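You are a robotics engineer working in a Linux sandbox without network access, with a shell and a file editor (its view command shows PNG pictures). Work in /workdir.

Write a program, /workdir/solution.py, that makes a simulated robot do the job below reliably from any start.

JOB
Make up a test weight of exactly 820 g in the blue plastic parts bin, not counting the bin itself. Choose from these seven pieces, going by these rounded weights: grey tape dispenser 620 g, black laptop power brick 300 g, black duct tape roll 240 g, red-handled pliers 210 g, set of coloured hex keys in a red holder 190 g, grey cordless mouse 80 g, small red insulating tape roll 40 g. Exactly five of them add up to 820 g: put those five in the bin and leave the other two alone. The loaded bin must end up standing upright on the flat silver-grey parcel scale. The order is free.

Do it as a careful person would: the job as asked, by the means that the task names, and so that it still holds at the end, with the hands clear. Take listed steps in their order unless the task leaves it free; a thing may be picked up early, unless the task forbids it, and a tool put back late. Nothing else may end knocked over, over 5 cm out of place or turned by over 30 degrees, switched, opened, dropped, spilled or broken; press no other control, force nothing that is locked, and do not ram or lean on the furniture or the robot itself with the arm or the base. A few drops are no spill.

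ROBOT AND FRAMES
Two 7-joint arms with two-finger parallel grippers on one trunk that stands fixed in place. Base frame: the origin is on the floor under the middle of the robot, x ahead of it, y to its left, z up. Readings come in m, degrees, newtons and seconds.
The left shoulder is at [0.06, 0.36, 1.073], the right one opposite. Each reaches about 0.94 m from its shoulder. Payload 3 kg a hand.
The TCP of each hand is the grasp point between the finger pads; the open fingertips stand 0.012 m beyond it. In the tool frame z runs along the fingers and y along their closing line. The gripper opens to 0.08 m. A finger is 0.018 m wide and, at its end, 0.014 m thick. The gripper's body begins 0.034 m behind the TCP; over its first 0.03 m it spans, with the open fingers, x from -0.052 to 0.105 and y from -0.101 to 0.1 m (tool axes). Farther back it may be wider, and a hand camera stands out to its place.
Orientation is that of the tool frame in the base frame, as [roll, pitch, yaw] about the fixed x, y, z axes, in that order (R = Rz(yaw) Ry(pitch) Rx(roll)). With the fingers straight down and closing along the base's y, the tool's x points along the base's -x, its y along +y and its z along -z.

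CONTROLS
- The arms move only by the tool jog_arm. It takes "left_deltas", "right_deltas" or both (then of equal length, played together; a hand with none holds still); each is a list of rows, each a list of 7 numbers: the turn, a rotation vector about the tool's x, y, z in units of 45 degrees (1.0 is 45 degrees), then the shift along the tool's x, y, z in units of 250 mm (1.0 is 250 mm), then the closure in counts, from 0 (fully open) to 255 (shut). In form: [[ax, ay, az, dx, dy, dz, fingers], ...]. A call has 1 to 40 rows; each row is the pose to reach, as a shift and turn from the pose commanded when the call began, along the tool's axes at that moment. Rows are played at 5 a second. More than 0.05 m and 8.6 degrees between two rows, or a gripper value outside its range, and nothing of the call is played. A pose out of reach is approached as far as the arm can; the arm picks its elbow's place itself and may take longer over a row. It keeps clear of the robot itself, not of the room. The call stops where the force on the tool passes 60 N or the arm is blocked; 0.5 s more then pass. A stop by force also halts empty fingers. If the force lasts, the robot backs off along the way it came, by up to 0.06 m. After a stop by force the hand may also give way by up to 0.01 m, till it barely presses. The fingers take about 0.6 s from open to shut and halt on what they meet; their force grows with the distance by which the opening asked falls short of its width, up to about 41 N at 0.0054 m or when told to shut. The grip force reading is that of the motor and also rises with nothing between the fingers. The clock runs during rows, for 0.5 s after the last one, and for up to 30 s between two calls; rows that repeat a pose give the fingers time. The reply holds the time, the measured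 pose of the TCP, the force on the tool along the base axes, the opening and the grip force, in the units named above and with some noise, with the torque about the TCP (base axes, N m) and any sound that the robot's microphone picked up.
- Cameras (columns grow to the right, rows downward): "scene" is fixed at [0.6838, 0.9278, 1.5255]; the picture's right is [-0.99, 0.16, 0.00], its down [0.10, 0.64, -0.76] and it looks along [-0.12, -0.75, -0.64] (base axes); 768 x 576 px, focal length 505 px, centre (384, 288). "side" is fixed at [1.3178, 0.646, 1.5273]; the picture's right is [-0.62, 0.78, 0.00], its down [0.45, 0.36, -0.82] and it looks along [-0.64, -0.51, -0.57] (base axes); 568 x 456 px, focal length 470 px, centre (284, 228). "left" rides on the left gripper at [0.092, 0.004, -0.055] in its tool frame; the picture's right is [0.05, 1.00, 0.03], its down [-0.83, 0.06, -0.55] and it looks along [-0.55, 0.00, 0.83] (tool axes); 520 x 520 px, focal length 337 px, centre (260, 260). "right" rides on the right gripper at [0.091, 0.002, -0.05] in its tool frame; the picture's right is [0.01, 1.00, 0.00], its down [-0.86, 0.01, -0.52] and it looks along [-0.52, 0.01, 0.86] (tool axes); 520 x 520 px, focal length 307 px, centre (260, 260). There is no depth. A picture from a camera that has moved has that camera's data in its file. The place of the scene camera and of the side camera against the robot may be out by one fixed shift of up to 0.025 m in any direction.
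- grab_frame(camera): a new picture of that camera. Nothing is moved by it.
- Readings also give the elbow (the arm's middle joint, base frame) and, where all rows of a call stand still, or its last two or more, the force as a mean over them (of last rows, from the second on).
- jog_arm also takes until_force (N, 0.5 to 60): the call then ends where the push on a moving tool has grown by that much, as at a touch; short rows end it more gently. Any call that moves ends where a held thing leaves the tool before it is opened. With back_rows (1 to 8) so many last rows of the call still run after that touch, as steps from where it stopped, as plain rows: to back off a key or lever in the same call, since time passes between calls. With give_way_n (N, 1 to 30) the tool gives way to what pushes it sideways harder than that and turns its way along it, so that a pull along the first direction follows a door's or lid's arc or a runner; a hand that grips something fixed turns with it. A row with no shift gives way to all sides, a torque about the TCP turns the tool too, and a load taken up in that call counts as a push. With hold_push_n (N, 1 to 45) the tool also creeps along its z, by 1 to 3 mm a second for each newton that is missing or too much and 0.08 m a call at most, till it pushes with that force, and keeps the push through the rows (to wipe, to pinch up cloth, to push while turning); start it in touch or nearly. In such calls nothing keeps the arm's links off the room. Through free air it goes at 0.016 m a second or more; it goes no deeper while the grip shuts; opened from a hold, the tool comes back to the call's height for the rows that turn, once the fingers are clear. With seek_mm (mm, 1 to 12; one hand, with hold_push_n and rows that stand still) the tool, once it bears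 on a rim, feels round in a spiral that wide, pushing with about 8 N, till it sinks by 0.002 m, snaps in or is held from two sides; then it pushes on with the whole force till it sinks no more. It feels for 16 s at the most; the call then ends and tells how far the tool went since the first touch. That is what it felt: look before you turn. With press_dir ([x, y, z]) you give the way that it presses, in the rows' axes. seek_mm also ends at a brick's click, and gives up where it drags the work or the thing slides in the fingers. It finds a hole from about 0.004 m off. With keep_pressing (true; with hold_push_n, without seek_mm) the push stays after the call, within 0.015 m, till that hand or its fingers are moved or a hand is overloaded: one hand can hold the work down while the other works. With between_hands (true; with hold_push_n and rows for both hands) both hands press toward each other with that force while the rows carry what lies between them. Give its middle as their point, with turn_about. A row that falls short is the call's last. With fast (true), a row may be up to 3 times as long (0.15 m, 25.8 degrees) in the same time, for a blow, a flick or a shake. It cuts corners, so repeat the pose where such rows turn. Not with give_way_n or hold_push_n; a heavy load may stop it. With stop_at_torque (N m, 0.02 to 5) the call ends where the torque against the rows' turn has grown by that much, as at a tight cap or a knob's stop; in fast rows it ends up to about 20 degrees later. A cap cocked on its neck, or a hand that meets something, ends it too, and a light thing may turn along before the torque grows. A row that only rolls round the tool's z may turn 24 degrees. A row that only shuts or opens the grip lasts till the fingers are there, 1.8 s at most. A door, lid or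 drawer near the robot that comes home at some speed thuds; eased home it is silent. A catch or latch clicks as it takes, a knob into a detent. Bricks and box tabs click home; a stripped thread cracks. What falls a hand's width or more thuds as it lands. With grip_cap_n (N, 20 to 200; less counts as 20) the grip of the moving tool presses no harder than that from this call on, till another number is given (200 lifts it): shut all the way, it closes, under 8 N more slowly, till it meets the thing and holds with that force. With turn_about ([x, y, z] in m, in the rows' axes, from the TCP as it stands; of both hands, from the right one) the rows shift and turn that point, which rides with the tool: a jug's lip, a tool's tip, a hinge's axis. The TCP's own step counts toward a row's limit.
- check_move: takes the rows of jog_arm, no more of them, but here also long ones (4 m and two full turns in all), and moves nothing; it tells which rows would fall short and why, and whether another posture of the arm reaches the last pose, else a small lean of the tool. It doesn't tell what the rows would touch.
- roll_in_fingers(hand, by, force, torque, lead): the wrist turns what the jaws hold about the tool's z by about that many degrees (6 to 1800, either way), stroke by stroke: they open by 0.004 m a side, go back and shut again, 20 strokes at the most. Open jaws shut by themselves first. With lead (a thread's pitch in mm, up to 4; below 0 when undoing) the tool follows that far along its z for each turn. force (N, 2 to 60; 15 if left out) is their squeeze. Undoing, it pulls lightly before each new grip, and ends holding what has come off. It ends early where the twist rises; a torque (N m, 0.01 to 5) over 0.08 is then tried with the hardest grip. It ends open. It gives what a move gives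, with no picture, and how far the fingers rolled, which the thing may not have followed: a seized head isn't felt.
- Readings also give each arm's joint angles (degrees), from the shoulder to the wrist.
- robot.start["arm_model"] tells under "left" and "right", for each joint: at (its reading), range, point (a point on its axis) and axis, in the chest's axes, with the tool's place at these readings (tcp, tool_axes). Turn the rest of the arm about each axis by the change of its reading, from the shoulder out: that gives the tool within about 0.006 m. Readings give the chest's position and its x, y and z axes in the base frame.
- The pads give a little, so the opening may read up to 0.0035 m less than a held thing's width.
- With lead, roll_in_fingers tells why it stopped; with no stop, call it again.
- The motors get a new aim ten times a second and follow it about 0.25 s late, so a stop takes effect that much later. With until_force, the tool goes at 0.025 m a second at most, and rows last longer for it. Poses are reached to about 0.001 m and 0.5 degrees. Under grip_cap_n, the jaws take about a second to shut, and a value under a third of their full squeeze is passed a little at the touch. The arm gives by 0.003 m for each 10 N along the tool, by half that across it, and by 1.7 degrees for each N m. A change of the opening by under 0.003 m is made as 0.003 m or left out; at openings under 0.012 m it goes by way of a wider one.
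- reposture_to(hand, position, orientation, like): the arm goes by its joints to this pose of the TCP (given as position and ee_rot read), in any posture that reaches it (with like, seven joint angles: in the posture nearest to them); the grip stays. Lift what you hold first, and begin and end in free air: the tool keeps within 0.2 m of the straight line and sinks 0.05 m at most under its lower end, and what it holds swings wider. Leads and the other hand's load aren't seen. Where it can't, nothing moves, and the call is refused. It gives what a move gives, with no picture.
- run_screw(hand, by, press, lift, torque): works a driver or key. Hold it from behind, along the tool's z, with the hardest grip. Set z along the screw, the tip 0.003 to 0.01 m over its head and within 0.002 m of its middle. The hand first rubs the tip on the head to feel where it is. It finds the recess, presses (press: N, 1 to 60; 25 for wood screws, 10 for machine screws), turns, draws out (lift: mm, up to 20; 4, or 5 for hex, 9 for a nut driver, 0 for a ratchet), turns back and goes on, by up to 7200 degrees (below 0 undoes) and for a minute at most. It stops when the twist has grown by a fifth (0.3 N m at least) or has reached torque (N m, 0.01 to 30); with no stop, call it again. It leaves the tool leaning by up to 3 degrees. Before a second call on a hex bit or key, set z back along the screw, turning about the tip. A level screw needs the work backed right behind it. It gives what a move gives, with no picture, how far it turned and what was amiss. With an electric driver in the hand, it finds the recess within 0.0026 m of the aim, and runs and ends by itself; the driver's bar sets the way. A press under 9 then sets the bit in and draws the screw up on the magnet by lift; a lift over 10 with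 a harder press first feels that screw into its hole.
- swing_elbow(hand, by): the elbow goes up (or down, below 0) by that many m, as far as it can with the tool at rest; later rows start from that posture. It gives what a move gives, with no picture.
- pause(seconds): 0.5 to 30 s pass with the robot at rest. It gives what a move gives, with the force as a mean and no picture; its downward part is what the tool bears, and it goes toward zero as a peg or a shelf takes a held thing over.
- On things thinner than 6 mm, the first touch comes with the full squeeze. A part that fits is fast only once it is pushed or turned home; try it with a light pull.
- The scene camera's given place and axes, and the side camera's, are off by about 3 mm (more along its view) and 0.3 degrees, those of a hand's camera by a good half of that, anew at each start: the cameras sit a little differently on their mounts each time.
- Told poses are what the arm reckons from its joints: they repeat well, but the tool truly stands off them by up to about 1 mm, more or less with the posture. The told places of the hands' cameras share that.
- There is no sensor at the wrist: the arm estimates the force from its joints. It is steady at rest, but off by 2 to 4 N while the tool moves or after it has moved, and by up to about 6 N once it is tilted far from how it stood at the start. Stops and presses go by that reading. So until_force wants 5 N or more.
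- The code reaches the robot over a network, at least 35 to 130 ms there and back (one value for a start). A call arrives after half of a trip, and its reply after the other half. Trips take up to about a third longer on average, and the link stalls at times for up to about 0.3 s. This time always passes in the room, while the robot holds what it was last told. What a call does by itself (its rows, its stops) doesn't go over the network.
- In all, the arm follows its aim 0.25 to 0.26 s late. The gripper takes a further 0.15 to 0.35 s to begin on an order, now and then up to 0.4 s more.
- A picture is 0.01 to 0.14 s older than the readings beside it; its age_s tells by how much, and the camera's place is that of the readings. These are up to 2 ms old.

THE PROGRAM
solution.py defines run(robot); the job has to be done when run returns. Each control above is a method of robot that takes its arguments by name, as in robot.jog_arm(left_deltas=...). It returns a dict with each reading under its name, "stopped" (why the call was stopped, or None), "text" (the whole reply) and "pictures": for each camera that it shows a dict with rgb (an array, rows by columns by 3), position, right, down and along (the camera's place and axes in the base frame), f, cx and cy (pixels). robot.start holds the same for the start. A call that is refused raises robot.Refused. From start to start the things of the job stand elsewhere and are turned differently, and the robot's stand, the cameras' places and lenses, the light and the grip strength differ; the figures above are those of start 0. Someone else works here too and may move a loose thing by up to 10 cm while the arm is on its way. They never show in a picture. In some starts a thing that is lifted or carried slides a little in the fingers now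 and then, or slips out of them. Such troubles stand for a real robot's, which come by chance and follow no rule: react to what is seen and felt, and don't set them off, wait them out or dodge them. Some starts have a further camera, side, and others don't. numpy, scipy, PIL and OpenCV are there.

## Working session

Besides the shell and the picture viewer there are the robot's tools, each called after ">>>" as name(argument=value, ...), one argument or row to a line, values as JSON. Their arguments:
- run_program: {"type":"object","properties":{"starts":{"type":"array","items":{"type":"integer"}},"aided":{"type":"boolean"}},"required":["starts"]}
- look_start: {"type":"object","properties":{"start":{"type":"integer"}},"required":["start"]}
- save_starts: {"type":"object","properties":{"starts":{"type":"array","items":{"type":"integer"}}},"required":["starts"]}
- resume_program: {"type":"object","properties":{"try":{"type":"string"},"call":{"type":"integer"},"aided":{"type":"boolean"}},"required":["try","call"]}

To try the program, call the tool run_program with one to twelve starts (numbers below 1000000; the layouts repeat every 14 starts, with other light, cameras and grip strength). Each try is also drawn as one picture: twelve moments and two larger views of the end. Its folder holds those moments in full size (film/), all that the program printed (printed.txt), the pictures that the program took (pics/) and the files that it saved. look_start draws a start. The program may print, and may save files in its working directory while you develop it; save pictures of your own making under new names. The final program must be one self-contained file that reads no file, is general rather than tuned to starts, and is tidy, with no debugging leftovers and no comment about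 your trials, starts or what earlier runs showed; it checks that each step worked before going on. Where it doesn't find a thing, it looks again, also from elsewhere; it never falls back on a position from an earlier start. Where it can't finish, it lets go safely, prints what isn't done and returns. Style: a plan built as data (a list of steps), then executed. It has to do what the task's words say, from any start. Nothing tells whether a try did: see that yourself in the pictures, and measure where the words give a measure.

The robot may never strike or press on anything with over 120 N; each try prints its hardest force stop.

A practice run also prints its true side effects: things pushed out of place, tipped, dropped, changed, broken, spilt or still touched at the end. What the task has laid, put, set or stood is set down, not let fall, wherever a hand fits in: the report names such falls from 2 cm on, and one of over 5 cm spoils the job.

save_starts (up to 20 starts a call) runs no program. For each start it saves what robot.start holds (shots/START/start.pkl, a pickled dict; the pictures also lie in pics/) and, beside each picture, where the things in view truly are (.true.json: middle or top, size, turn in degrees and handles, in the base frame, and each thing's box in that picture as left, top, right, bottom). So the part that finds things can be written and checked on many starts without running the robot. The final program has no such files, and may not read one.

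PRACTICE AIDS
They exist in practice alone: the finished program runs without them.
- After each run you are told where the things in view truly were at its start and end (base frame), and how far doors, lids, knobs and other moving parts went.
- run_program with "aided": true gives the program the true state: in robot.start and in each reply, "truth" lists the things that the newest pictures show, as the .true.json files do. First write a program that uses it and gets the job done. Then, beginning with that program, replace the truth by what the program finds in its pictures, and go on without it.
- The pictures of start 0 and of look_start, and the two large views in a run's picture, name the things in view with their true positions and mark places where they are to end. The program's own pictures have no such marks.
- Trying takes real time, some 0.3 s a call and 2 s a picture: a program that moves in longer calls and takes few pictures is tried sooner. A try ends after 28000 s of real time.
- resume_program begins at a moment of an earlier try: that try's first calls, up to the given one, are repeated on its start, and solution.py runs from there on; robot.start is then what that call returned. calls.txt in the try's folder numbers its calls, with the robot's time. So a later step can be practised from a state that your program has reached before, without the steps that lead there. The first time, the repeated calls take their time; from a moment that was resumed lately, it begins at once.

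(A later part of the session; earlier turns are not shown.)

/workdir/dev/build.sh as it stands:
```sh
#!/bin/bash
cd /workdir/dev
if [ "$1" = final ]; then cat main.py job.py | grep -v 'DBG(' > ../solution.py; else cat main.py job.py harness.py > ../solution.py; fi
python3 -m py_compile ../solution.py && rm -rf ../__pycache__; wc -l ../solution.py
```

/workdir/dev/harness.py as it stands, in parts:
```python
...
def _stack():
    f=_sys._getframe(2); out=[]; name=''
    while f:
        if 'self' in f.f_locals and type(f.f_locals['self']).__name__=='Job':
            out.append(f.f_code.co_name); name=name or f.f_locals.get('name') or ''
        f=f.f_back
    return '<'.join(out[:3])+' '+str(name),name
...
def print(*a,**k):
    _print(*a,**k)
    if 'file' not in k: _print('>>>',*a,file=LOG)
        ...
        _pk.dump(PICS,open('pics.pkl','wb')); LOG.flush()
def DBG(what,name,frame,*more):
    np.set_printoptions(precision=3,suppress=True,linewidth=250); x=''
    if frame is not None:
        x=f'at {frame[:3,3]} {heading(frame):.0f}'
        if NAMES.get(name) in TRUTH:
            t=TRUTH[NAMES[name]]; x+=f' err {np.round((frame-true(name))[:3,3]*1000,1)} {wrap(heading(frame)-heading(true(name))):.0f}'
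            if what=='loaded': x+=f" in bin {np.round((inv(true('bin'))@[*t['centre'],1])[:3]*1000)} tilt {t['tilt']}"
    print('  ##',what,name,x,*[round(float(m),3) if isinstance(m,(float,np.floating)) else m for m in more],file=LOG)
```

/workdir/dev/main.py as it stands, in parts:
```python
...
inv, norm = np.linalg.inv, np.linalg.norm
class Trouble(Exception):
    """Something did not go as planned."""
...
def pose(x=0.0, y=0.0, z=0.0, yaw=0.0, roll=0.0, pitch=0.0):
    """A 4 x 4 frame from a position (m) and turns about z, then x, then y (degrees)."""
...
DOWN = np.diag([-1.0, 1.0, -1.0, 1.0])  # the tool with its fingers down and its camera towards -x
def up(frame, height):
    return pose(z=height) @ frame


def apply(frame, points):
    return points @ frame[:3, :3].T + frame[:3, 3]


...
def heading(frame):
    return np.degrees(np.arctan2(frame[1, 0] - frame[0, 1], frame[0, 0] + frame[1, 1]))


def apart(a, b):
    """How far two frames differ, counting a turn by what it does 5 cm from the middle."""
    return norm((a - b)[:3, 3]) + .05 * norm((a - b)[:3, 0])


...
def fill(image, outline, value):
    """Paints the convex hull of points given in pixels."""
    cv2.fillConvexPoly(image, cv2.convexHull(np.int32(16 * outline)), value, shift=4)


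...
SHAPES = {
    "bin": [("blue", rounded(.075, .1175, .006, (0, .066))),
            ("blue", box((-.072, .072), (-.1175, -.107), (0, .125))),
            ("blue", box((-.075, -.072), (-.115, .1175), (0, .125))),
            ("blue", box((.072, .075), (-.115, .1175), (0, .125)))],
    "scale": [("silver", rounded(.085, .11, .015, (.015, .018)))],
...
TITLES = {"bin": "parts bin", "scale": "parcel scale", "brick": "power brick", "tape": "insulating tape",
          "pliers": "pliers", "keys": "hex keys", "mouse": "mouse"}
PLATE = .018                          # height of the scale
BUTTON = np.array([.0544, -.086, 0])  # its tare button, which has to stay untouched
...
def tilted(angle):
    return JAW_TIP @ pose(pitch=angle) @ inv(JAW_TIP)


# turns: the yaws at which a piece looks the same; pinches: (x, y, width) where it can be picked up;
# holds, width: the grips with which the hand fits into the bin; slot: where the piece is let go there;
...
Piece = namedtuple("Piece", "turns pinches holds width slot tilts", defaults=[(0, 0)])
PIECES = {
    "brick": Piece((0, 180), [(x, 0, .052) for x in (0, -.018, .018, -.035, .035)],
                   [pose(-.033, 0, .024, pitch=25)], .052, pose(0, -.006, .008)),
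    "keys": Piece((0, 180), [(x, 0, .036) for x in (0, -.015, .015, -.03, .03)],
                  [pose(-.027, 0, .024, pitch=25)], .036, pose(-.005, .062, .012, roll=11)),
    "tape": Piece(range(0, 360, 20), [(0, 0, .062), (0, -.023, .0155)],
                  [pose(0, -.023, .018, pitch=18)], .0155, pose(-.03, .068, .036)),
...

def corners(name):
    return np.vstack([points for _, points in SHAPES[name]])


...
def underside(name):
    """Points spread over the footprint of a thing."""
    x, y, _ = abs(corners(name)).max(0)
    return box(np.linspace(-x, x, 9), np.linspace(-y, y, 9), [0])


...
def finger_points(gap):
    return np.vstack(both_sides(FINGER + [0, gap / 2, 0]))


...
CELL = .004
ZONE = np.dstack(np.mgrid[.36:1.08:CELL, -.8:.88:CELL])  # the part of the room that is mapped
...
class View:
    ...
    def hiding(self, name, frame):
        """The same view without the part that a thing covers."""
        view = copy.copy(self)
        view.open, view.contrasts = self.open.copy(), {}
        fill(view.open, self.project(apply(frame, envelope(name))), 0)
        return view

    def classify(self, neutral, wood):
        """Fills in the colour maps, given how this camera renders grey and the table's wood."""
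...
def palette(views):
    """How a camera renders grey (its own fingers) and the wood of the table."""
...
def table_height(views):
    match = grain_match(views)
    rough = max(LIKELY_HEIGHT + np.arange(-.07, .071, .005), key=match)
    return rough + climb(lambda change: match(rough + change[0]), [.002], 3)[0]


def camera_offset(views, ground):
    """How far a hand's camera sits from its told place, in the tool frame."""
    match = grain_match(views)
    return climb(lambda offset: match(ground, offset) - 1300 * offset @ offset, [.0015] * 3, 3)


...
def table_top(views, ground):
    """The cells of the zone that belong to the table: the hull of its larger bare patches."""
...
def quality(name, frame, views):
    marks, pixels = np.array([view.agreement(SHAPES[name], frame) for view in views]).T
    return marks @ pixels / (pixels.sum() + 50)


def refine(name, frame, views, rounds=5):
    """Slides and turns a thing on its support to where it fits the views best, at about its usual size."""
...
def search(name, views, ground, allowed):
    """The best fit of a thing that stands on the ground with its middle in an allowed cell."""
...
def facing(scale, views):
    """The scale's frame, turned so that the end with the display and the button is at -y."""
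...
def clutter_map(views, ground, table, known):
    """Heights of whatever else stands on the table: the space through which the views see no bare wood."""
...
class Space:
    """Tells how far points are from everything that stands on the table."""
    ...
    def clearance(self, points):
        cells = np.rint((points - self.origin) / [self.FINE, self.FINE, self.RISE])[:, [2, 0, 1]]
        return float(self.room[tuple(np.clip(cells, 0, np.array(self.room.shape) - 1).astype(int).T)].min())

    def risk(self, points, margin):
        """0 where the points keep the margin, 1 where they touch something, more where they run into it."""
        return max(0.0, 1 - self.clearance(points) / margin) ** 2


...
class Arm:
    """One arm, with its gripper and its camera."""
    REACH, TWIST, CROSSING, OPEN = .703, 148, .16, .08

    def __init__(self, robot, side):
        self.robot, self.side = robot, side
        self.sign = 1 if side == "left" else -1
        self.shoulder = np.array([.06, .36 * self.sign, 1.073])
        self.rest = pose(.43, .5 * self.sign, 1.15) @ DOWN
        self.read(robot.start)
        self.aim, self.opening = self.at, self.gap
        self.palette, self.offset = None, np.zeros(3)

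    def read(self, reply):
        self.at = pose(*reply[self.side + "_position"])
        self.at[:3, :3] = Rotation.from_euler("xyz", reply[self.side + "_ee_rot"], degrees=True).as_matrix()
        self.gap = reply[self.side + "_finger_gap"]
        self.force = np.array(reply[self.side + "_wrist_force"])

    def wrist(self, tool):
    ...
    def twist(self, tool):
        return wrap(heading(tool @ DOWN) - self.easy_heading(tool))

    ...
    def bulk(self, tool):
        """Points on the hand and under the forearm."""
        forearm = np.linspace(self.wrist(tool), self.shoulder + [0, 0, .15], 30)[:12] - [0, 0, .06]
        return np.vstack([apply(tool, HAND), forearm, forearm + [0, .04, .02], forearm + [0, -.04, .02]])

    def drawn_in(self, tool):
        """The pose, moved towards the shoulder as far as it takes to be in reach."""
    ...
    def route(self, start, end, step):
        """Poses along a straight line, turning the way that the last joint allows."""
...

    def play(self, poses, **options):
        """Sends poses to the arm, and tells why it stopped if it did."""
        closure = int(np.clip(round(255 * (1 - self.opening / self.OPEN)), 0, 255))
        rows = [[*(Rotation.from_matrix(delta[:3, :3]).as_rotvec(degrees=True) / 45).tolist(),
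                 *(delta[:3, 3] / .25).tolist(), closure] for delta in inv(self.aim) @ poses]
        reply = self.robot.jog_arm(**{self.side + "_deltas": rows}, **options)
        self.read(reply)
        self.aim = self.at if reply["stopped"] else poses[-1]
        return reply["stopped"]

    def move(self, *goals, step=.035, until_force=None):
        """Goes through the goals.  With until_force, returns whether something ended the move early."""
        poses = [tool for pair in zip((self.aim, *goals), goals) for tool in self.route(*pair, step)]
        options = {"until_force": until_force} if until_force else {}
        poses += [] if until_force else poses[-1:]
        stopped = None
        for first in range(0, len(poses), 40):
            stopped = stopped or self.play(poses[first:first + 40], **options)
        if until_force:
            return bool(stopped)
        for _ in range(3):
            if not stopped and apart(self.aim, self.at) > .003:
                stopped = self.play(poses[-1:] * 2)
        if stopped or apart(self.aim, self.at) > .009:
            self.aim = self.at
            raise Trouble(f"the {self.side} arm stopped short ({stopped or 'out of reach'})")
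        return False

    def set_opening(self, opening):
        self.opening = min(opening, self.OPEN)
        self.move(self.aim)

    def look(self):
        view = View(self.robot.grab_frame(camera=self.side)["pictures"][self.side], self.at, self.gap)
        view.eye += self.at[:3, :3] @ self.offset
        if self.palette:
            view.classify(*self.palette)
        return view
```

```bash
cd /workdir/dev; python3 - <<'EOF'
m=open('main.py').read()
old=m[m.index("    def play(self, poses"):m.index("    def look(self):")]
new='''    def play(self, poses, **options):
        """Sends poses to the arm, and tells why it stopped if it did."""
        closure = int(np.clip(round(255 * (1 - self.opening / self.OPEN)), 0, 255))
        rows = [[*(Rotation.from_matrix(delta[:3, :3]).as_rotvec(degrees=True) / 45).tolist(),
                 *(delta[:3, 3] / .25).tolist(), closure] for delta in inv(self.at) @ poses]
        reply = self.robot.jog_arm(**{self.side + "_deltas": rows}, **options)
        self.read(reply)
        return reply["stopped"]

    def follow(self, goals, step, **options):
        poses = [tool for pair in zip((self.at, *goals), goals) for tool in self.route(*pair, step)]
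        stopped = None
        for first in range(0, len(poses), 39):
            batch = poses[first:first + 39]
            stopped = stopped or self.play(batch + batch[-1:], **options)
        return stopped

    def move(self, *goals, step=.035):
        """Goes through poses in free air."""
        stopped = self.follow(goals, step)
        if not stopped and apart(self.at, goals[-1]) > .002:
            stopped = self.play([self.at] * 3) or self.follow(goals[-1:], .005)
        if stopped or apart(self.at, goals[-1]) > .009:
            raise Trouble(f"the {self.side} arm stopped short ({stopped or 'out of reach'})")

    def feel(self, *goals):
        """Goes slowly through poses till it touches something, and tells how far above the last one it ended."""
        self.follow(goals, .005, until_force=self.TOUCH)
        return self.at[2, 3] - goals[-1][2, 3]

    def rise(self, height):
        self.move(self.drawn_in(up(self.at, height)), step=.012)

    def set_opening(self, opening):
        self.opening = min(opening, self.OPEN)
        self.play([self.at] * 2)

'''
m=m.replace(old,new)
m=m.replace("        self.aim, self.opening = self.at, self.gap\n","        self.opening = self.gap\n")
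m=m.replace("        self.force = np.array(reply[self.side + \"_wrist_force\"])\n","")
m=m.replace("    REACH, TWIST, CROSSING, OPEN = .703, 148, .16, .08\n",'''    REACH = .703    # from the shoulder to the end of the forearm
    TWIST = 148     # degrees that the hand may turn either way
    CROSSING = .16  # how far the hand may go over to the other arm's side
    OPEN = .08
    TOUCH = 9       # newtons that count as a touch
''')
old=m[m.index('    "tape": Piece(range'):m.index("def corners(name)")]
new='''    "tape": Piece(range(0, 360, 20), [(0, .062)],
                  [pose(0, 0, .0175, pitch=22)], .062, pose(-.013, -.006, .036)),
    "mouse": Piece((0, 180), [(0, .057)],
                   [pose(-.004, 0, .017, pitch=15)], .057, pose(-.009, -.006, .055)),
    "pliers": Piece((0,), [(-.005, .046), (-.025, .051), (.045, .023)],
                    [pose(-.066, 0, .016, pitch=-20), pose(-.066, 0, .016, 180, pitch=30)], .054,
                    pose(0, -.0145, .004, -90), (43, 55)),
}


'''
m=m.replace(old,new)
m=m.replace("(x, 0, .052)","(x, .052)").replace("(x, 0, .036)","(x, .036)").replace("pinches: (x, y, width)","pinches: (x, width)")
open('main.py','w').write(m)
EOF
cat > job.py <<'EOF'


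# ----------------------------------------------------------------- working

# Poses from which each hand surveys the table, as (x, y, z, yaw, roll, pitch).
SURVEY = {
    "left": [(.52, .12, 1.2, 0, 0, 5), (.52, .38, 1.2, 0, 0, 5), (.52, .64, 1.2, 0, 0, 5), (.67, .71, 1.18, -80, 0, 0),
             (.77, .56, 1.18, -150, 0, 15), (.79, .34, 1.18, -165, 0, 15), (.75, .12, 1.18, -180, 0, 15)],
    "right": [(.54, -.44, 1.2, -10, 0, 0), (.52, -.24, 1.2, 0, 0, 5), (.52, -.05, 1.2, 0, 0, 5), (.66, -.05, 1.18, 90, 0, 0),
              (.75, -.12, 1.18, 180, 0, 15), (.79, -.38, 1.18, 165, 0, 15), (.72, -.42, 1.18, 90, 0, 10)],
}
LENS = np.array([.089, 0, -.052])  # the hand camera, and the ray on which the fingers hide least, in the tool frame
GAZE = np.array([-.47, 0, .883])
FINGERTIP = .0122                  # how far the fingers reach beyond the TCP
CONVINCING = {"bin": .35, "scale": .4, "brick": .45, "tape": .45, "pliers": .45, "keys": .3, "mouse": .4}

# grip: the tool's pose in the thing's frame; goal: where the thing is to be set down, if not in the bin.
Grasp = namedtuple("Grasp", "cost arm grip width opening goal")


def cheapest(options):
    return min(options, key=lambda option: option[0])


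def mirrored(frame, side, axis):
    """A pose mirrored, if side is -1, across one of the axes in which it is given."""
    flip = np.ones(4)
    flip[axis] = side
    return np.diag(flip) @ frame @ np.diag([1, side, 1, 1])


def footprint(name, frame, part):
    """The cells under the middle part of a thing."""
    cells = np.zeros(ZONE.shape[:2], np.uint8)
    fill(cells, (apply(frame, part * corners(name))[:, 1::-1] - ZONE[0, 0, ::-1]) / CELL, 1)
    return cells > 0


class Job:
    """What the robot knows about the table, and the steps that it can take there."""

    def __init__(self, robot):
        self.arms = [Arm(robot, "left"), Arm(robot, "right")]
        self.loader = None  # the arm beside the scale
        self.side = 1       # over which long wall of the bin its camera hangs
        self.ground = self.table = self.clutter = None
        self.views, self.where, self.spaces = {}, {}, {}
        self.loaded = []
        self.held = self.grasp = None
        self.tilt = 0       # of what is held

    # -- keeping track

    def note(self, name, frame):
        self.where[name] = frame
        self.spaces = {without: space for without, space in self.spaces.items() if without == name}

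    def space(self, without=None):
        if without not in self.spaces:
            known = {name: frame for name, frame in self.where.items() if name != without}
            self.spaces[without] = Space(self.ground, self.clutter, known)
        return self.spaces[without]

    def cost(self, arm, tool, opening, without=None):
        """How awkward a pose of the hand is: well under 1 if it is in reach and clear of everything."""
        strain, space = arm.strain(tool), self.space(without)
        if strain >= 10:
            return 10 * strain
        return strain + space.risk(apply(tool, finger_points(opening)), .008) + space.risk(arm.bulk(tool), .025)

    def vacant(self, name):
        """The cells on and about the table in which no other known thing lies."""
        cells = ndimage.distance_transform_edt(~self.table) * CELL < (.04 if name in PIECES else .16)
        for other, frame in self.where.items():
            if other not in (name, "scale") and (name, other) != ("scale", "bin") and other not in self.loaded:
                cells &= ~footprint(other, frame, .8)
        return cells

    def slot(self, name):
        return self.where["bin"] @ mirrored(PIECES[name].slot, self.side, 0)

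    # -- getting about

    def travel(self, arm, goal):
        """Takes the hand up, over and down to a pose, as high as it takes to pass everything."""
        for other in self.arms:
            if other is not arm and goal is not arm.rest and apart(other.at, other.rest) > .01:
                self.travel(other, other.rest)
        tips = finger_points(max(arm.gap, arm.opening))
        if self.held and arm is self.grasp.arm:
            tips = np.vstack([tips, apply(inv(self.grasp.grip), underside(self.held))])
        for height in max(arm.at[2, 3], goal[2, 3]) + np.arange(0, .3, .02):
            way = [arm.drawn_in(up(tool, height - tool[2, 3])) for tool in (arm.at, goal)]
            if self.clutter is None or all(
                    self.space(self.held).clearance(np.vstack([apply(tool, tips), arm.bulk(tool)])) > .03
                    for tool in way[:1] + arm.route(*way, .015)):
                break
        arm.move(*way, *arm.route(way[1], arm.drawn_in(goal), .025))

    # -- looking

    def tour(self):
        """Pictures of the whole table from both hands."""
        for arm in self.arms:
            views = []
            for place in SURVEY[arm.side]:
                self.travel(arm, pose(*place) @ DOWN)
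                if arm.opening < arm.OPEN - .002:
                    arm.set_opening(arm.OPEN)
                views.append(arm.look())
            self.views[arm] = views

    def past_bin(self, name, view):
        """A view for finding something outside the bin."""
        return view if name == "bin" else view.hiding("bin", self.where["bin"])

    def settled(self, name, frame, views):
        """A thing's pose, fitted at the height of what it stands on."""
        if name != "scale" and "scale" in self.where:
            on_scale = (abs(apply(inv(self.where["scale"]), frame[:3, 3]))[:2] < corners("scale").max(0)[:2]).all()
            frame = up(frame, self.ground + PLATE * on_scale - frame[2, 3])
        return refine(name, frame, views)

    def map_table(self):
        """Finds the things in the pictures of the last tour, and what else is in the way."""
        views = sum(self.views.values(), [])
        self.table = table_top(views, self.ground)
        before, self.where = self.where, {name: self.where[name] for name in self.loaded}
        for name in SHAPES:
            if name not in self.loaded:
                clear = [self.past_bin(name, view) for view in views]
                fits = [self.settled(name, search(name, clear, self.ground, self.vacant(name)), clear)]
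                if name in before and quality(name, before[name], clear) > .85 * quality(name, fits[0], clear):
                    fits = [before[name]]
                self.note(name, facing(fits[0], clear) if name == "scale" else fits[0])
                DBG("survey", name, self.where[name], quality(name, self.where[name], clear))
        self.clutter, self.spaces = clutter_map(views, self.ground, self.table, self.where), {}

    def look_at(self, arm, target, yaw, distance):
        """A picture of a point from as straight above as the arm manages."""
        options = []
        for turn, pitch, more in itertools.product(range(-180, 180, 30), (28, 15, 0, -15), (0, .06, .12, .18)):
            tool = pose(*target, yaw + turn, pitch=pitch) @ DOWN @ pose(*-(LENS + (distance + more) * GAZE))
            options.append((self.cost(arm, up(tool, -.02), arm.OPEN) + 10 * (arm.strain(tool) >= 10)
                            + abs(turn) / 500 + (28 - pitch) / 200 + 2 * more, tool))
        self.travel(arm, cheapest(options)[1])
        if arm.opening < arm.OPEN:
            arm.set_opening(arm.OPEN)
        return arm.look()

    def inspect(self, arm, name, yaw, spot=(0, 0)):
        """Measures where a thing is from close by, and looks about from higher up if it has gone."""
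        distance = near = .3 if name == "scale" else .23
        for _ in range(5):
            before = self.where[name]
            view = self.look_at(arm, apply(before, np.array([*spot, corners(name)[:, 2].max()])), yaw, distance)
            clear = [self.past_bin(name, view)]
            frame = self.settled(name, before, clear)
            if apart(frame, before) > .012 or quality(name, frame, clear) < CONVINCING[name] + .1:
                around = self.vacant(name) & (norm(ZONE - before[:2, 3], axis=-1) < .65 * distance)
                other = self.settled(name, search(name, clear, before[2, 3], around), clear)
                if quality(name, other, clear) > quality(name, frame, clear) + .05:
                    frame = other
            DBG("inspect", name, frame, quality(name, frame, clear))
            if quality(name, frame, clear) > CONVINCING[name] * (1 if distance == near else .8):
                self.note(name, facing(frame, clear) if name == "scale" else frame)
                if distance == near and apart(frame, before) < .025:
                    return view
                distance = near
            elif distance == near:
                distance = .42
            else:
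                break
        raise Trouble(f"the {TITLES[name]} cannot be made out")

    # -- picking up and setting down

    def approach(self, name, choose):
        """Brings a hand over a thing, ready for the grasp that choose gives for it where it now lies."""
        for _ in range(5):
            grasp, before = choose(name), self.where[name]
            self.inspect(grasp.arm, name, heading(before @ grasp.grip @ DOWN))
            frame = self.where[name]
            if apart(frame, before) > .015:
                continue
            DBG("grasp", name, None, grasp.cost, grasp.arm.side, (grasp.grip @ DOWN)[:3, 3], Rotation.from_matrix((grasp.grip @ DOWN)[:3, :3]).as_euler("ZXY", degrees=True), grasp.opening, None if grasp.goal is None else (grasp.goal[:2, 3], round(heading(grasp.goal))))
            if grasp.cost >= 100:
                raise Trouble(f"the {TITLES[name]} cannot be reached")
            grasp.arm.opening = grasp.opening
            self.travel(grasp.arm, up(frame @ grasp.grip, .06))
            views = [grasp.arm.look()]
            now = refine(name, frame, views)
            DBG("hover", name, now, apart(now, frame), quality(name, frame, views), quality(name, now, views))
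            if apart(now, frame) < (.025 if name == "bin" else .008) and quality(name, now, views) > .7 * CONVINCING[name]:
                return grasp
        raise Trouble(f"the {TITLES[name]} cannot be found in the same place twice")

    def pick(self, name, choose):
        grasp = self.approach(name, choose)
        arm = grasp.arm
        if arm.feel(self.where[name] @ grasp.grip) > .003:
            raise Trouble(f"the hand met something on its way down to the {TITLES[name]}")
        arm.set_opening(0)
        DBG(arm.look())
        if abs(arm.gap - grasp.width) > .002 + .15 * grasp.width:
            arm.set_opening(grasp.opening)
            raise Trouble(f"the fingers missed the {TITLES[name]}")
        self.held, self.grasp, self.tilt = name, grasp._replace(width=arm.gap), 0

    def slipped(self):
        return self.grasp.arm.gap < .6 * self.grasp.width

    def lift(self, tilt=0):
        """Raises what is held, after tilting it up about its far end."""
        frame, (_, arm, grip, *_) = self.where[self.held], self.grasp
        self.tilt = tilt
        if tilt:
            arm.move(*(frame @ tilted(angle) @ grip for angle in np.linspace(0, tilt, 12)))
        arm.rise(.03)
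        DBG(arm.look())

    def way_down(self, goal, lean):
        """The tool's poses from the first touch of what is held till it lies at a goal."""
        return [goal @ tilted(angle) @ self.grasp.grip for angle in range(self.tilt, lean - 1, -1)]

    def set_down(self, goal):
        """Carries what is held to a pose, lowers it till it stands and lets go."""
        name, arm, way = self.held, self.grasp.arm, self.way_down(goal, 0)
        self.travel(arm, up(way[0], .04))
        DBG(arm.look())
        depth = .02
        short = arm.feel(*(up(tool, .004) for tool in way), *arm.route(up(way[-1], .004), up(way[-1], -depth), .002)) - depth
        if self.slipped() or short > (.022 if name == "bin" else .014):
            raise Trouble(f"the {TITLES[name]} did not come down freely")
        self.let_go(goal, .012)

    def let_go(self, frame, play):
        name, arm, self.held = self.held, self.grasp.arm, None
        self.note(name, frame)
        arm.set_opening(arm.gap + play)
        arm.rise(.045)

    def recover(self):
        """Leaves both hands empty after trouble: what is still held goes back to where it came from."""
        if not self.held:
            return
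        arm = self.grasp.arm
        if not self.slipped():
            try:
                arm.rise(.03)
                return self.set_down(self.where[self.held])
            except (Trouble, arm.robot.Refused):
                if self.held and not self.slipped():
                    arm.feel(up(arm.at, self.ground - arm.at[2, 3]))
        if self.held:
            frame = arm.at @ inv(self.grasp.grip)
            self.let_go(pose(*frame[:2, 3], self.ground, heading(frame)), .012)

    # -- choosing grasps

    def entry_cost(self, name, slot, grip):
        """How awkward it is to lower a piece into its slot with a grip."""
        piece = PIECES[name]
        return max(self.cost(self.loader, slot @ tilted(angle) @ grip, piece.width, "bin") for angle in set(piece.tilts))

    def loading_cost(self, frame, side):
        """How awkward it is to fill a bin that stands at a pose."""
        return sum(min(self.entry_cost(name, frame @ mirrored(piece.slot, side, 0), mirrored(hold, side, 1) @ DOWN)
                       for hold in piece.holds) for name, piece in PIECES.items())

    def bin_grasp(self, name):
        """A pinch on a long wall, to stand the bin across the scale and clear of its button."""
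        options, opening = [], .05
        for turn, skew, shift in itertools.product((90, -90), (0, -8, 8, 16, 24), (0, .014, -.014)):
            goal = self.where["scale"] @ pose(0, .014 - min(skew, 0) / 1000, PLATE, turn + skew) @ pose(0, shift)
            base = (min(self.loading_cost(goal, side) for side in (1, -1)) + abs(skew) / 200 + 5 * abs(shift)
                    + self.space(name).risk(apply(up(goal, .03), underside(name)), .02))
            for wall, yaw, pitch in itertools.product((.0735, -.0735), (90, -90), (0, 12, -12)):
                grip = pose(wall, 0, .105, yaw, pitch=pitch) @ DOWN
                tools = self.where[name] @ grip, goal @ grip
                swing = abs(self.loader.twist(tools[0]) - self.loader.twist(tools[1]))
                cost = base + sum(self.cost(self.loader, tool, opening, name) for tool in tools) + swing / 1000 + abs(pitch) / 30
                options.append(Grasp(cost, self.loader, grip, .003, opening, goal))
        return cheapest(options)

    def loading_grips(self, name):
        """The grips with which a piece can be put in its slot, each with its cost."""
        piece, grips = PIECES[name], []
        for hold in piece.holds:
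            grip = mirrored(hold, self.side, 1) @ DOWN
            cost = max(self.loader.strain(self.slot(name) @ tilted(angle) @ grip) for angle in piece.tilts)
            grips += [(cost, pose(yaw=turn) @ grip) for turn in piece.turns]
        least = cheapest(grips)[0]
        return [(cost - least, grip) for cost, grip in grips if cost < least + 1]

    def loading_grasp(self, name, frame):
        """The grasp with which a piece that lies at a pose goes straight into the bin."""
        piece = PIECES[name]
        opening = piece.width + .016
        return cheapest(Grasp(cost + max(self.cost(self.loader, frame @ tilted(angle) @ grip, opening, name)
                                         for angle in {0, piece.tilts[1]}), self.loader, grip, piece.width, opening, None)
                        for cost, grip in self.loading_grips(name))

    def free_spots(self, name):
        """Poses on the bare table from which a piece can go into the bin, each with its cost."""
        inland = ndimage.distance_transform_edt(self.table)[::8, ::8] * CELL > .11
        spots = []
        for place in ZONE[::8, ::8][inland & (norm(ZONE[::8, ::8] - [.62, 0], axis=-1) < .22)]:
            for yaw in range(0, max(PIECES[name].turns[1:2] or [360]), 30):
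                frame = pose(*place, self.ground, yaw)
                crowding = self.space(name).risk(apply(frame, underside(name)), .05)
                if crowding < .9:
                    spots.append((crowding + 2 * self.loading_grasp(name, frame).cost, frame))
        if not spots:
            raise Trouble("there is no free place on the table")
        return sorted(spots, key=lambda spot: spot[0])

    def pinches(self, name):
        """All ways of picking a piece up where it lies, the best first."""
        piece, options = PIECES[name], []
        for turn, (x, width), roll, pitch, play in itertools.product(
                sorted({*piece.turns, 180}), piece.pinches, (0, 8, -8, 16, -16), (0, 15, -15, 30), (.016, .008)):
            grip = pose(x, 0, 0, turn, roll, pitch) @ DOWN
            grip = up(grip, .003 - apply(grip, finger_points(width + play))[:, 2].min())
            bias = abs(roll) / 30 + abs(pitch) / 200 + 5 * abs(x) + 10 * (.016 - play)
            options += [Grasp(bias + self.cost(arm, self.where[name] @ grip, width + play, name), arm, grip, width, width + play, None)
                        for arm in self.arms]
        return sorted(options, key=lambda grasp: grasp.cost)

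    def piece_grasp(self, name):
        """The grasp for the bin if the piece lies well for it, else one that takes it to a better place."""
        best = self.loading_grasp(name, self.where[name])
        if best.cost > .35:
            spots = self.free_spots(name)
            for pinch, (cost, goal) in itertools.product(self.pinches(name)[:25], spots):
                cost += .3 + pinch.cost
                for turn in PIECES[name].turns:
                    if cost < best.cost:
                        end = goal @ pose(yaw=turn)
                        more = self.cost(pinch.arm, end @ pinch.grip, pinch.width + .012, name)
                        best = cheapest([best, pinch._replace(cost=cost + more, goal=end)])
        return best

    # -- checking the bin

    def check_bin(self):
        """Looks into the bin, and makes sure that it stands on the scale and off the button."""
        view = self.inspect(self.loader, "bin", heading(self.slot("brick")))
        if not self.bin_on_scale():
            raise Trouble("the bin does not stand well on the scale")
        return view

    def bin_on_scale(self):
        scale, frame = self.where["scale"], self.where["bin"]
        return norm((frame - scale)[:2, 3]) < .04 and abs(apply(inv(frame) @ scale, BUTTON)[0]) > .085

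    def seen_in_bin(self, name):
        """Looks for a piece in the bin, in its slot first, and counts it as loaded if it is there."""
        views = [self.check_bin()]
        frame = refine(name, up(self.slot(name), -.004) @ tilted(PIECES[name].tilts[0]), views)
        DBG("loaded", name, frame, quality(name, frame, views))
        if quality(name, frame, views) > .3:
            self.loaded.append(name)
            self.note(name, frame)
        return name in self.loaded

    # -- the steps of the plan

    def survey(self):
        self.tour()
        if self.ground is None:
            for arm, views in self.views.items():
                arm.palette = palette(views)
                for view in views:
                    view.classify(*arm.palette)
            self.ground = table_height(sum(self.views.values(), []))
        self.map_table()
        self.loader = min(self.arms, key=lambda arm: norm(self.where["scale"][:3, 3] - arm.shoulder))

    def feel_table(self):
        """Touches the table for its exact height, and trims the cameras by that."""
        inland = ndimage.distance_transform_edt(self.table & (abs(ZONE[..., 1]) < .7))[::6, ::6] * CELL > .07
        tools = [pose(*place, self.ground + FINGERTIP, yaw) @ DOWN for place in ZONE[::6, ::6][inland] for yaw in (0, 90, -90)]
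        _, arm, tool = cheapest((self.cost(arm, tool, .03) + self.space().risk(arm.bulk(tool), .06) + abs(tool[1, 3]) / 4
                                 + self.space().risk(apply(tool, finger_points(.03)), .06), arm, tool)
                                for arm in self.arms for tool in tools if arm.strain(tool) < 1)
        arm.opening = .02
        self.travel(arm, up(tool, .06))
        short = arm.feel(up(tool, .01), *arm.route(up(tool, .01), up(tool, -.015), .002))
        ground = arm.at[2, 3] - FINGERTIP
        arm.rise(.08)
        if not .003 < short < .025:
            raise Trouble("the hand did not meet the table where it was seen")
        self.ground, self.where = ground, {}
        for arm, views in self.views.items():
            change = camera_offset(views, self.ground)
            arm.offset += change
            for view in views:
                view.eye += view.tool[:3, :3] @ change
        self.map_table()

    def move_bin(self):
        if not self.bin_on_scale():
            self.inspect(self.loader, "scale", heading(self.where["scale"]) + 90)
            self.pick("bin", self.bin_grasp)
            self.lift()
            self.set_down(self.grasp.goal)
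        self.side = min((1, -1), key=lambda side: self.loading_cost(self.where["bin"], side))
        self.check_bin()
        self.inspect(self.loader, "scale", heading(self.slot("brick")), (0, -.11))
        if not self.bin_on_scale():
            raise Trouble("the scale is not under the bin")

    def load(self, name):
        for _ in range(3):
            self.pick(name, self.piece_grasp)
            if self.grasp.goal is None:
                break
            self.lift()
            self.set_down(self.grasp.goal)
        else:
            raise Trouble(f"the {TITLES[name]} cannot be brought to a good place")
        piece, arm, grip = PIECES[name], self.loader, self.grasp.grip
        lean, tilt = piece.tilts
        turn = cheapest((apart(pose(yaw=turn) @ grip, mirrored(hold, self.side, 1) @ DOWN), turn)
                        for turn in piece.turns for hold in piece.holds)[1]
        self.lift(tilt)
        way = self.way_down(self.slot(name) @ pose(yaw=turn), lean)
        self.travel(arm, up(way[0], .165 - piece.slot[2, 3]))
        view = arm.look()
        clear = [view.hiding(name, arm.at @ inv(grip))]
        frame = refine("bin", self.where["bin"], clear)
        DBG("under", "bin", frame, apart(frame, self.where["bin"]), quality("bin", frame, clear), quality(name, arm.at @ inv(grip), [view]))
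        short = arm.feel(*way)
        DBG("short", name, None, short)
        if self.slipped() or short > .014:
            raise Trouble(f"the {TITLES[name]} did not go down into the bin")
        self.let_go(self.slot(name) @ tilted(lean), .006)
        if not self.seen_in_bin(name):
            raise Trouble(f"the {TITLES[name]} cannot be seen in the bin")

    def clear_hands(self):
        for arm in self.arms:
            self.travel(arm, arm.rest)


Step = namedtuple("Step", "text action arguments")
PLAN = [
    Step("look over the table", Job.survey, ()),
    Step("feel the height of the table", Job.feel_table, ()),
    Step("stand the bin on the scale", Job.move_bin, ()),
    *(Step(f"put the {TITLES[name]} in the bin", Job.load, (name,)) for name in PIECES),
    Step("take the hands away", Job.clear_hands, ()),
]
ATTEMPTS = 4


def run(robot):
    job = Job(robot)
    for step in PLAN:
        for attempt in range(ATTEMPTS):
            try:
                if attempt:
                    job.recover()
                    job.survey()
                step.action(job, *step.arguments)
                break
            except (Trouble, robot.Refused) as trouble:
                print(f"{step.text}: {trouble}")
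        else:
            return
EOF
python3 - <<'EOF'
h=open('/workdir/dev/harness.py').read()
h=h.replace("def DBG(what,name,frame,*more):\n","def DBG(what,name=None,frame=None,*more):\n    if name is None: return\n")
h=h.replace("name=name or f.f_locals.get('name') or ''","name=name or f.f_locals.get('name') or f.f_locals['self'].held or ''")
open('/workdir/dev/harness.py','w').write(h)
EOF
cd /workdir/dev; ./build.sh
```

```text
1149 ../solution.py
```

>>> run_program(
  starts=[0,1,2,4,5,8,9,11],
  aided=true,
)

```text
start 0: the program ran to its end; ended at 775 s after 362 calls; force stops 1, the hardest at 60 N; side effects: the hand isn't clear of mouse; picture: runs/014_start0/film.png
truly, at the start (base frame, m): laptop power brick middle [0.651, 0.528, 0.797], turned 94.0 degrees; parts bin middle [0.704, -0.151, 0.846], turned 113.0 degrees; hex key set middle [0.692, 0.223, 0.798], turned 176.0 degrees; pliers middle [0.731, 0.37, 0.791], turned 67.0 degrees; cordless mouse middle [0.82, 0.118, 0.802], turned 42.0 degrees; insulating tape middle [0.681, 0.091, 0.793], turned -102.0 degrees; parcel scale middle [0.827, -0.428, 0.793], turned -172.0 degrees
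truly, at the end (base frame, m): laptop power brick middle [0.821, -0.442, 0.819], turned 98.0 degrees; parts bin middle [0.829, -0.44, 0.864], turned 98.0 degrees; hex key set middle [0.889, -0.438, 0.82], turned 98.0 degrees; pliers middle [0.731, 0.37, 0.791], turned 67.0 degrees; cordless mouse middle [0.876, 0.125, 0.802], turned 44.0 degrees; insulating tape middle [0.821, -0.453, 0.843], turned 175.0 degrees; parcel scale middle [0.827, -0.428, 0.793], turned -172.0 degrees; tape dispenser middle [0.927, 0.172, 0.82], turned 114.0 degrees; duct tape middle [0.909, -0.048, 0.808], turned 50.0 degrees; pine board middle [1.09, 0.068, 0.793], turned 5.0 degrees; breaker rail board middle [0.912, 0.395, 0.792], turned -2.0 degrees; marker pen middle [1.079, 0.306, 0.793], turned 88.0 degrees; water bottle middle [0.968, -0.161, 0.89], turned 15.0 degrees; sixteen amp breaker middle [0.914, 0.455, 0.83], turned -2.0 degrees; sixteen amp breaker lever middle [0.904, 0.455, 0.868], turned to -35.0 degrees (shut -35.0, open 35.0); sanding block middle [1.217, 0.154, 0.799], turned 91.0 degrees
truly, parts that move: light switch rocker turns from -7 (shut) to 7 (open) degrees: 7 at the start, 7 to 7 on the way, 7 at the end; sixteen amp breaker lever turns from -35 (shut) to 35 (open) degrees: -35 at the start, -35 to -35 on the way, -35 at the end; parcel scale tare button slides from 0 (shut) to 2 (open) mm: -0 at the start, -0 to -0 on the way, -0 at the end
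stand the bin on the scale: the right arm stopped short (stopped in row 3 (right hand): the held thing left the tool; the commanded pose is now the measured one)
put the insulating tape in the bin: the right arm stopped short (stopped in row 7 (right hand): the held thing left the tool; the commanded pose is now the measured one)
put the mouse in the bin: the fingers missed the mouse
put the mouse in the bin: the fingers missed the mouse
put the mouse in the bin: the mouse cannot be reached
put the mouse in the bin: the hand met something on its way down to the mouse

start 1: the program ran to its end; ended at 721 s after 337 calls; force stops 0; side effects: none; picture: runs/014_start1/film.png
truly, at the start (base frame, m): laptop power brick middle [0.769, 0.183, 0.8], turned -157.0 degrees; parts bin middle [0.673, -0.136, 0.849], turned 104.0 degrees; hex key set middle [0.648, 0.246, 0.8], turned 29.0 degrees; pliers middle [0.662, 0.326, 0.794], turned 8.0 degrees; cordless mouse middle [0.686, 0.59, 0.804], turned -20.0 degrees; insulating tape middle [0.624, 0.095, 0.796], turned 70.0 degrees; parcel scale middle [0.775, -0.369, 0.795], turned -136.0 degrees; lid middle [0.541, 0.439, 0.996], turned -81.0 degrees; water bottle middle [0.541, 0.439, 0.893], turned -81.0 degrees; sixteen amp breaker lever middle [0.757, 0.464, 0.87], turned to -35.0 degrees (shut -35.0, open 35.0); sixteen amp breaker middle [0.76, 0.473, 0.833], turned 70.0 degrees
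truly, at the end (base frame, m): laptop power brick middle [0.78, -0.382, 0.822], turned 134.0 degrees; parts bin middle [0.784, -0.377, 0.867], turned 134.0 degrees; hex key set middle [0.833, -0.339, 0.822], turned -44.0 degrees; pliers middle [0.745, -0.386, 0.848], turned -115.0 degrees; cordless mouse middle [0.81, -0.368, 0.873], turned 31.0 degrees; insulating tape middle [0.788, -0.389, 0.845], turned 84.0 degrees; parcel scale middle [0.775, -0.369, 0.795], turned -136.0 degrees; sixteen amp breaker lever middle [0.757, 0.464, 0.87], turned to -35.0 degrees (shut -35.0, open 35.0); sixteen amp breaker middle [0.76, 0.473, 0.833], turned 70.0 degrees; lid middle [0.541, 0.439, 0.996], turned -81.0 degrees; breaker rail board middle [0.817, 0.453, 0.795], turned 70.0 degrees; tape dispenser middle [0.902, 0.223, 0.822], turned 116.0 degrees; marker pen middle [1.043, 0.388, 0.795], turned 100.0 degrees; screw terminal middle [0.805, 0.59, 0.793], turned -15.0 degrees; return card middle [0.999, 0.521, 0.787], turned -77.0 degrees; water bottle middle [0.541, 0.439, 0.893], turned -81.0 degrees
truly, parts that move: sixteen amp breaker lever turns from -35 (shut) to 35 (open) degrees: -35 at the start, -35 to -35 on the way, -35 at the end; parcel scale tare button slides from 0 (shut) to 2 (open) mm: -0 at the start, -0 to -0 on the way, -0 at the end
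put the pliers in the bin: the pliers cannot be seen in the bin
put the pliers in the bin: the pliers cannot be made out
put the pliers in the bin: the pliers cannot be made out
put the pliers in the bin: the pliers cannot be made out

start 2: the program ran to its end; ended at 496 s after 231 calls; force stops 0; side effects: none; picture: runs/014_start2/film.png
truly, at the start (base frame, m): laptop power brick middle [0.696, 0.188, 0.789], turned -148.0 degrees; parts bin middle [0.708, -0.162, 0.837], turned 2.0 degrees; hex key set middle [0.816, 0.076, 0.789], turned 31.0 degrees; pliers middle [0.709, 0.292, 0.783], turned 3.0 degrees; cordless mouse middle [0.773, 0.486, 0.793], turned 2.0 degrees; insulating tape middle [0.654, 0.047, 0.784], turned -31.0 degrees; parcel scale middle [0.663, -0.484, 0.784], turned -88.0 degrees
truly, at the end (base frame, m): laptop power brick middle [0.677, -0.476, 0.811], turned -178.0 degrees; parts bin middle [0.678, -0.482, 0.855], turned 3.0 degrees; hex key set middle [0.674, -0.542, 0.811], turned 2.0 degrees; pliers middle [0.691, -0.453, 0.836], turned 104.0 degrees; cordless mouse middle [0.666, -0.558, 0.843], turned -113.0 degrees; insulating tape middle [0.664, -0.482, 0.834], turned -146.0 degrees; parcel scale middle [0.663, -0.484, 0.784], turned -88.0 degrees; lid middle [0.647, 0.684, 0.985], turned -26.0 degrees; parcel scale tare button middle [0.58, -0.543, 0.794], slid to -0.0 (shut 0.0, open 0.002); water bottle middle [0.647, 0.684, 0.881], turned -26.0 degrees
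truly, parts that move: sixteen amp breaker lever turns from -35 (shut) to 35 (open) degrees: -35 at the start, -35 to -35 on the way, -35 at the end; parcel scale tare button slides from 0 (shut) to 2 (open) mm: -0 at the start, -0 to -0 on the way, -0 at the end

start 4: the program ran to its end; ended at 632 s after 288 calls; force stops 0; side effects: the hand isn't clear of hex keys; picture: runs/014_start4/film.png
truly, at the start (base frame, m): laptop power brick middle [0.721, 0.437, 0.797], turned -120.0 degrees; parts bin middle [0.708, -0.223, 0.846], turned 2.0 degrees; hex key set middle [0.839, 0.051, 0.797], turned -104.0 degrees; pliers middle [0.716, 0.234, 0.791], turned -162.0 degrees; cordless mouse middle [0.708, 0.15, 0.801], turned -80.0 degrees; insulating tape middle [0.656, 0.029, 0.793], turned 19.0 degrees; parcel scale middle [0.737, -0.49, 0.792], turned -56.0 degrees
truly, at the end (base frame, m): laptop power brick middle [0.745, -0.477, 0.819], turned 33.0 degrees; parts bin middle [0.748, -0.481, 0.864], turned 34.0 degrees; hex key set middle [0.85, 0.051, 0.797], turned -98.0 degrees; pliers middle [0.716, 0.234, 0.791], turned -162.0 degrees; cordless mouse middle [0.708, 0.15, 0.801], turned -80.0 degrees; insulating tape middle [0.656, 0.029, 0.793], turned 19.0 degrees; parcel scale middle [0.737, -0.49, 0.792], turned -56.0 degrees; tape dispenser middle [0.931, 0.09, 0.819], turned 71.0 degrees; duct tape middle [0.909, -0.098, 0.807], turned 47.0 degrees; pine board middle [1.09, 0.016, 0.792], turned 2.0 degrees; breaker rail board middle [0.927, 0.329, 0.792], turned 16.0 degrees; marker pen middle [1.078, 0.283, 0.792], turned 107.0 degrees; sixteen amp breaker lever middle [0.901, 0.384, 0.867], turned to -35.0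 degrees (shut -35.0, open 35.0); sixteen amp breaker middle [0.91, 0.387, 0.829], turned 16.0 degrees; sanding block middle [1.22, 0.096, 0.798], turned 88.0 degrees; sponge middle [1.086, -0.234, 0.799]
truly, parts that move: parcel scale tare button slides from 0 (shut) to 2 (open) mm: -0 at the start, -0 to -0 on the way, -0 at the end; sixteen amp breaker lever turns from -35 (shut) to 35 (open) degrees: -35 at the start, -35 to -35 on the way, -35 at the end
put the power brick in the bin: the right arm stopped short (stopped in row 6 (right hand): the held thing left the tool; the commanded pose is now the measured one)
put the hex keys in the bin: the hand met something on its way down to the hex keys
put the hex keys in the bin: the left arm stopped short (stopped in row 4 (left hand): the held thing left the tool; the commanded pose is now the measured one)
put the hex keys in the bin: the hand met something on its way down to the hex keys
put the hex keys in the bin: the hand met something on its way down to the hex keys

start 5: the program ran to its end; ended at 882 s after 415 calls; force stops 0; side effects: none; picture: runs/014_start5/film.png
truly, at the start (base frame, m): laptop power brick middle [0.683, 0.465, 0.785], turned 0.0 degrees; parts bin middle [0.654, -0.197, 0.834], turned 107.0 degrees; hex key set middle [0.807, -0.01, 0.786], turned 107.0 degrees; pliers middle [0.705, 0.237, 0.779], turned 90.0 degrees; cordless mouse middle [0.78, 0.157, 0.79], turned 170.0 degrees; insulating tape middle [0.614, -0.061, 0.781], turned 72.0 degrees; parcel scale middle [0.734, -0.456, 0.781], turned 8.0 degrees; parcel scale tare button middle [0.801, -0.533, 0.791], slid to -0.0 (shut 0.0, open 0.002)
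truly, at the end (base frame, m): laptop power brick middle [0.726, -0.474, 0.808], turned -81.0 degrees; parts bin middle [0.732, -0.471, 0.852], turned 99.0 degrees; hex key set middle [0.793, -0.468, 0.808], turned 99.0 degrees; pliers middle [0.693, -0.454, 0.832], turned -148.0 degrees; cordless mouse middle [0.753, -0.475, 0.858], turned -169.0 degrees; insulating tape middle [0.729, -0.486, 0.831], turned 91.0 degrees; parcel scale middle [0.734, -0.456, 0.781], turned 8.0 degrees
truly, parts that move: parcel scale tare button slides from 0 (shut) to 2 (open) mm: -0 at the start, -0 to 2 on the way, 2 at the end; sixteen amp breaker lever turns from -35 (shut) to 35 (open) degrees: -35 at the start, -35 to -35 on the way, -35 at the end
put the power brick in the bin: the right arm stopped short (stopped in row 4 (right hand): the held thing left the tool; the commanded pose is now the measured one)
put the power brick in the bin: the right arm stopped short (stopped in row 4 (right hand): the held thing left the tool; the commanded pose is now the measured one)
put the pliers in the bin: the left arm stopped short (stopped in row 7 (left hand): the held thing left the tool; the commanded pose is now the measured one)
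put the pliers in the bin: the left arm stopped short (stopped in row 4 (left hand): the held thing left the tool; the commanded pose is now the measured one)

start 8: the program ran to its end; ended at 443 s after 203 calls; force stops 0; side effects: none; picture: runs/014_start8/film.png
truly, at the start (base frame, m): laptop power brick middle [0.719, 0.417, 0.784], turned -56.0 degrees; parts bin middle [0.675, -0.214, 0.833], turned -89.0 degrees; hex key set middle [0.682, 0.201, 0.784], turned -146.0 degrees; pliers middle [0.713, 0.314, 0.778], turned -16.0 degrees; cordless mouse middle [0.759, -0.025, 0.788], turned -126.0 degrees; insulating tape middle [0.603, 0.012, 0.78], turned -162.0 degrees; parcel scale middle [0.748, -0.448, 0.779], turned 0.0 degrees
truly, at the end (base frame, m): laptop power brick middle [0.737, -0.434, 0.806], turned 90.0 degrees; parts bin middle [0.746, -0.435, 0.851], turned 90.0 degrees; hex key set middle [0.807, -0.44, 0.806], turned 89.0 degrees; pliers middle [0.702, -0.427, 0.856], turned -179.0 degrees; cordless mouse middle [0.74, -0.446, 0.857], turned -175.0 degrees; insulating tape middle [0.74, -0.448, 0.829], turned -171.0 degrees; parcel scale middle [0.748, -0.448, 0.779], turned 0.0 degrees; light bulb box middle [0.635, 0.636, 0.829], turned 28.0 degrees
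truly, parts that move: sixteen amp breaker lever turns from -35 (shut) to 35 (open) degrees: -35 at the start, -35 to -35 on the way, -35 at the end; parcel scale tare button slides from 0 (shut) to 2 (open) mm: -0 at the start, -0 to -0 on the way, -0 at the end

start 9: the program ran to its end; ended at 420 s after 201 calls; force stops 0; side effects: none; picture: runs/014_start9/film.png
truly, at the start (base frame, m): laptop power brick middle [0.73, 0.466, 0.785], turned 12.0 degrees; parts bin middle [0.7, -0.162, 0.834], turned -169.0 degrees; hex key set middle [0.819, 0.099, 0.786], turned 162.0 degrees; pliers middle [0.775, 0.34, 0.779], turned -113.0 degrees; cordless mouse middle [0.655, 0.148, 0.79], turned 133.0 degrees; insulating tape middle [0.606, 0.018, 0.781], turned 66.0 degrees; parcel scale middle [0.733, -0.445, 0.781], turned 102.0 degrees; parcel scale tare button middle [0.805, -0.374, 0.791], slid to -0.0 (shut 0.0, open 0.002)
truly, at the end (base frame, m): laptop power brick middle [0.73, 0.466, 0.785], turned 12.0 degrees; parts bin middle [0.719, -0.447, 0.852], turned -168.0 degrees; hex key set middle [0.819, 0.099, 0.786], turned 162.0 degrees; pliers middle [0.775, 0.34, 0.779], turned -113.0 degrees; cordless mouse middle [0.655, 0.148, 0.79], turned 133.0 degrees; insulating tape middle [0.606, 0.018, 0.781], turned 66.0 degrees; parcel scale middle [0.733, -0.445, 0.781], turned 102.0 degrees; parcel scale tare button middle [0.805, -0.374, 0.791], slid to -0.0 (shut 0.0, open 0.002); short cable offcut middle [0.995, -0.364, 0.78], turned -11.0 degrees; sponge middle [1.025, -0.18, 0.788]; mug middle [0.636, 0.62, 0.819], turned 102.0 degrees; duct tape middle [0.873, -0.043, 0.796], turned -46.0 degrees
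truly, parts that move: parcel scale tare button slides from 0 (shut) to 2 (open) mm: -0 at the start, -0 to -0 on the way, -0 at the end; sixteen amp breaker lever turns from -35 (shut) to 35 (open) degrees: -35 at the start, -35 to -35 on the way, -35 at the end
stand the bin on the scale: the parcel scale cannot be made out
stand the bin on the scale: the parcel scale cannot be made out
stand the bin on the scale: the parcel scale cannot be made out
stand the bin on the scale: the parcel scale cannot be made out

start 11: the program ran to its end; ended at 737 s after 341 calls; force stops 0; side effects: none; picture: runs/014_start11/film.png
truly, at the start (base frame, m): laptop power brick middle [0.785, 0.126, 0.803], turned 41.0 degrees; parts bin middle [0.702, -0.141, 0.852], turned 60.0 degrees; hex key set middle [0.73, 0.434, 0.803], turned -124.0 degrees; pliers middle [0.713, 0.286, 0.797], turned -147.0 degrees; cordless mouse middle [0.727, 0.203, 0.807], turned -75.0 degrees; insulating tape middle [0.653, 0.081, 0.799], turned -86.0 degrees; parcel scale middle [0.739, -0.42, 0.798], turned -139.0 degrees; lid middle [0.716, 0.628, 0.999], turned -106.0 degrees; parcel scale tare button middle [0.641, -0.392, 0.808], slid to -0.0 (shut 0.0, open 0.002); pen pot middle [0.585, 0.566, 0.838], turned -157.0 degrees
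truly, at the end (base frame, m): laptop power brick middle [0.744, -0.435, 0.825], turned 131.0 degrees; parts bin middle [0.748, -0.43, 0.87], turned 131.0 degrees; hex key set middle [0.791, -0.385, 0.825], turned 131.0 degrees; pliers middle [0.715, -0.448, 0.865], turned -135.0 degrees; cordless mouse middle [0.752, -0.412, 0.876], turned 54.0 degrees; insulating tape middle [0.735, -0.422, 0.848], turned 105.0 degrees; parcel scale middle [0.739, -0.42, 0.798], turned -139.0 degrees; sixteen amp breaker lever middle [0.898, 0.439, 0.873], turned to -35.0 degrees (shut -35.0, open 35.0); lid middle [0.716, 0.628, 0.999], turned -106.0 degrees; sixteen amp breaker middle [0.908, 0.44, 0.835], turned 5.0 degrees; breaker rail board middle [0.913, 0.38, 0.798], turned 5.0 degrees; screw terminal middle [0.88, 0.552, 0.796], turned -88.0 degrees; water bottle middle [0.716, 0.628, 0.896], turned -106.0 degrees; screw terminal middle [0.757, 0.548, 0.796], turned -79.0 degrees; marker pen middle [1.054, 0.314, 0.798], turned 92.0 degrees; tape dispenser middle [0.912, 0.153, 0.825], turned 92.0 degrees
truly, parts that move: parcel scale tare button slides from 0 (shut) to 2 (open) mm: -0 at the start, -0 to -0 on the way, -0 at the end; sixteen amp breaker lever turns from -35 (shut) to 35 (open) degrees: -35 at the start, -35 to -35 on the way, -35 at the end
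put the pliers in the bin: the pliers cannot be seen in the bin
put the pliers in the bin: the pliers cannot be made out
put the pliers in the bin: the pliers cannot be made out
put the pliers in the bin: the pliers cannot be made out
```

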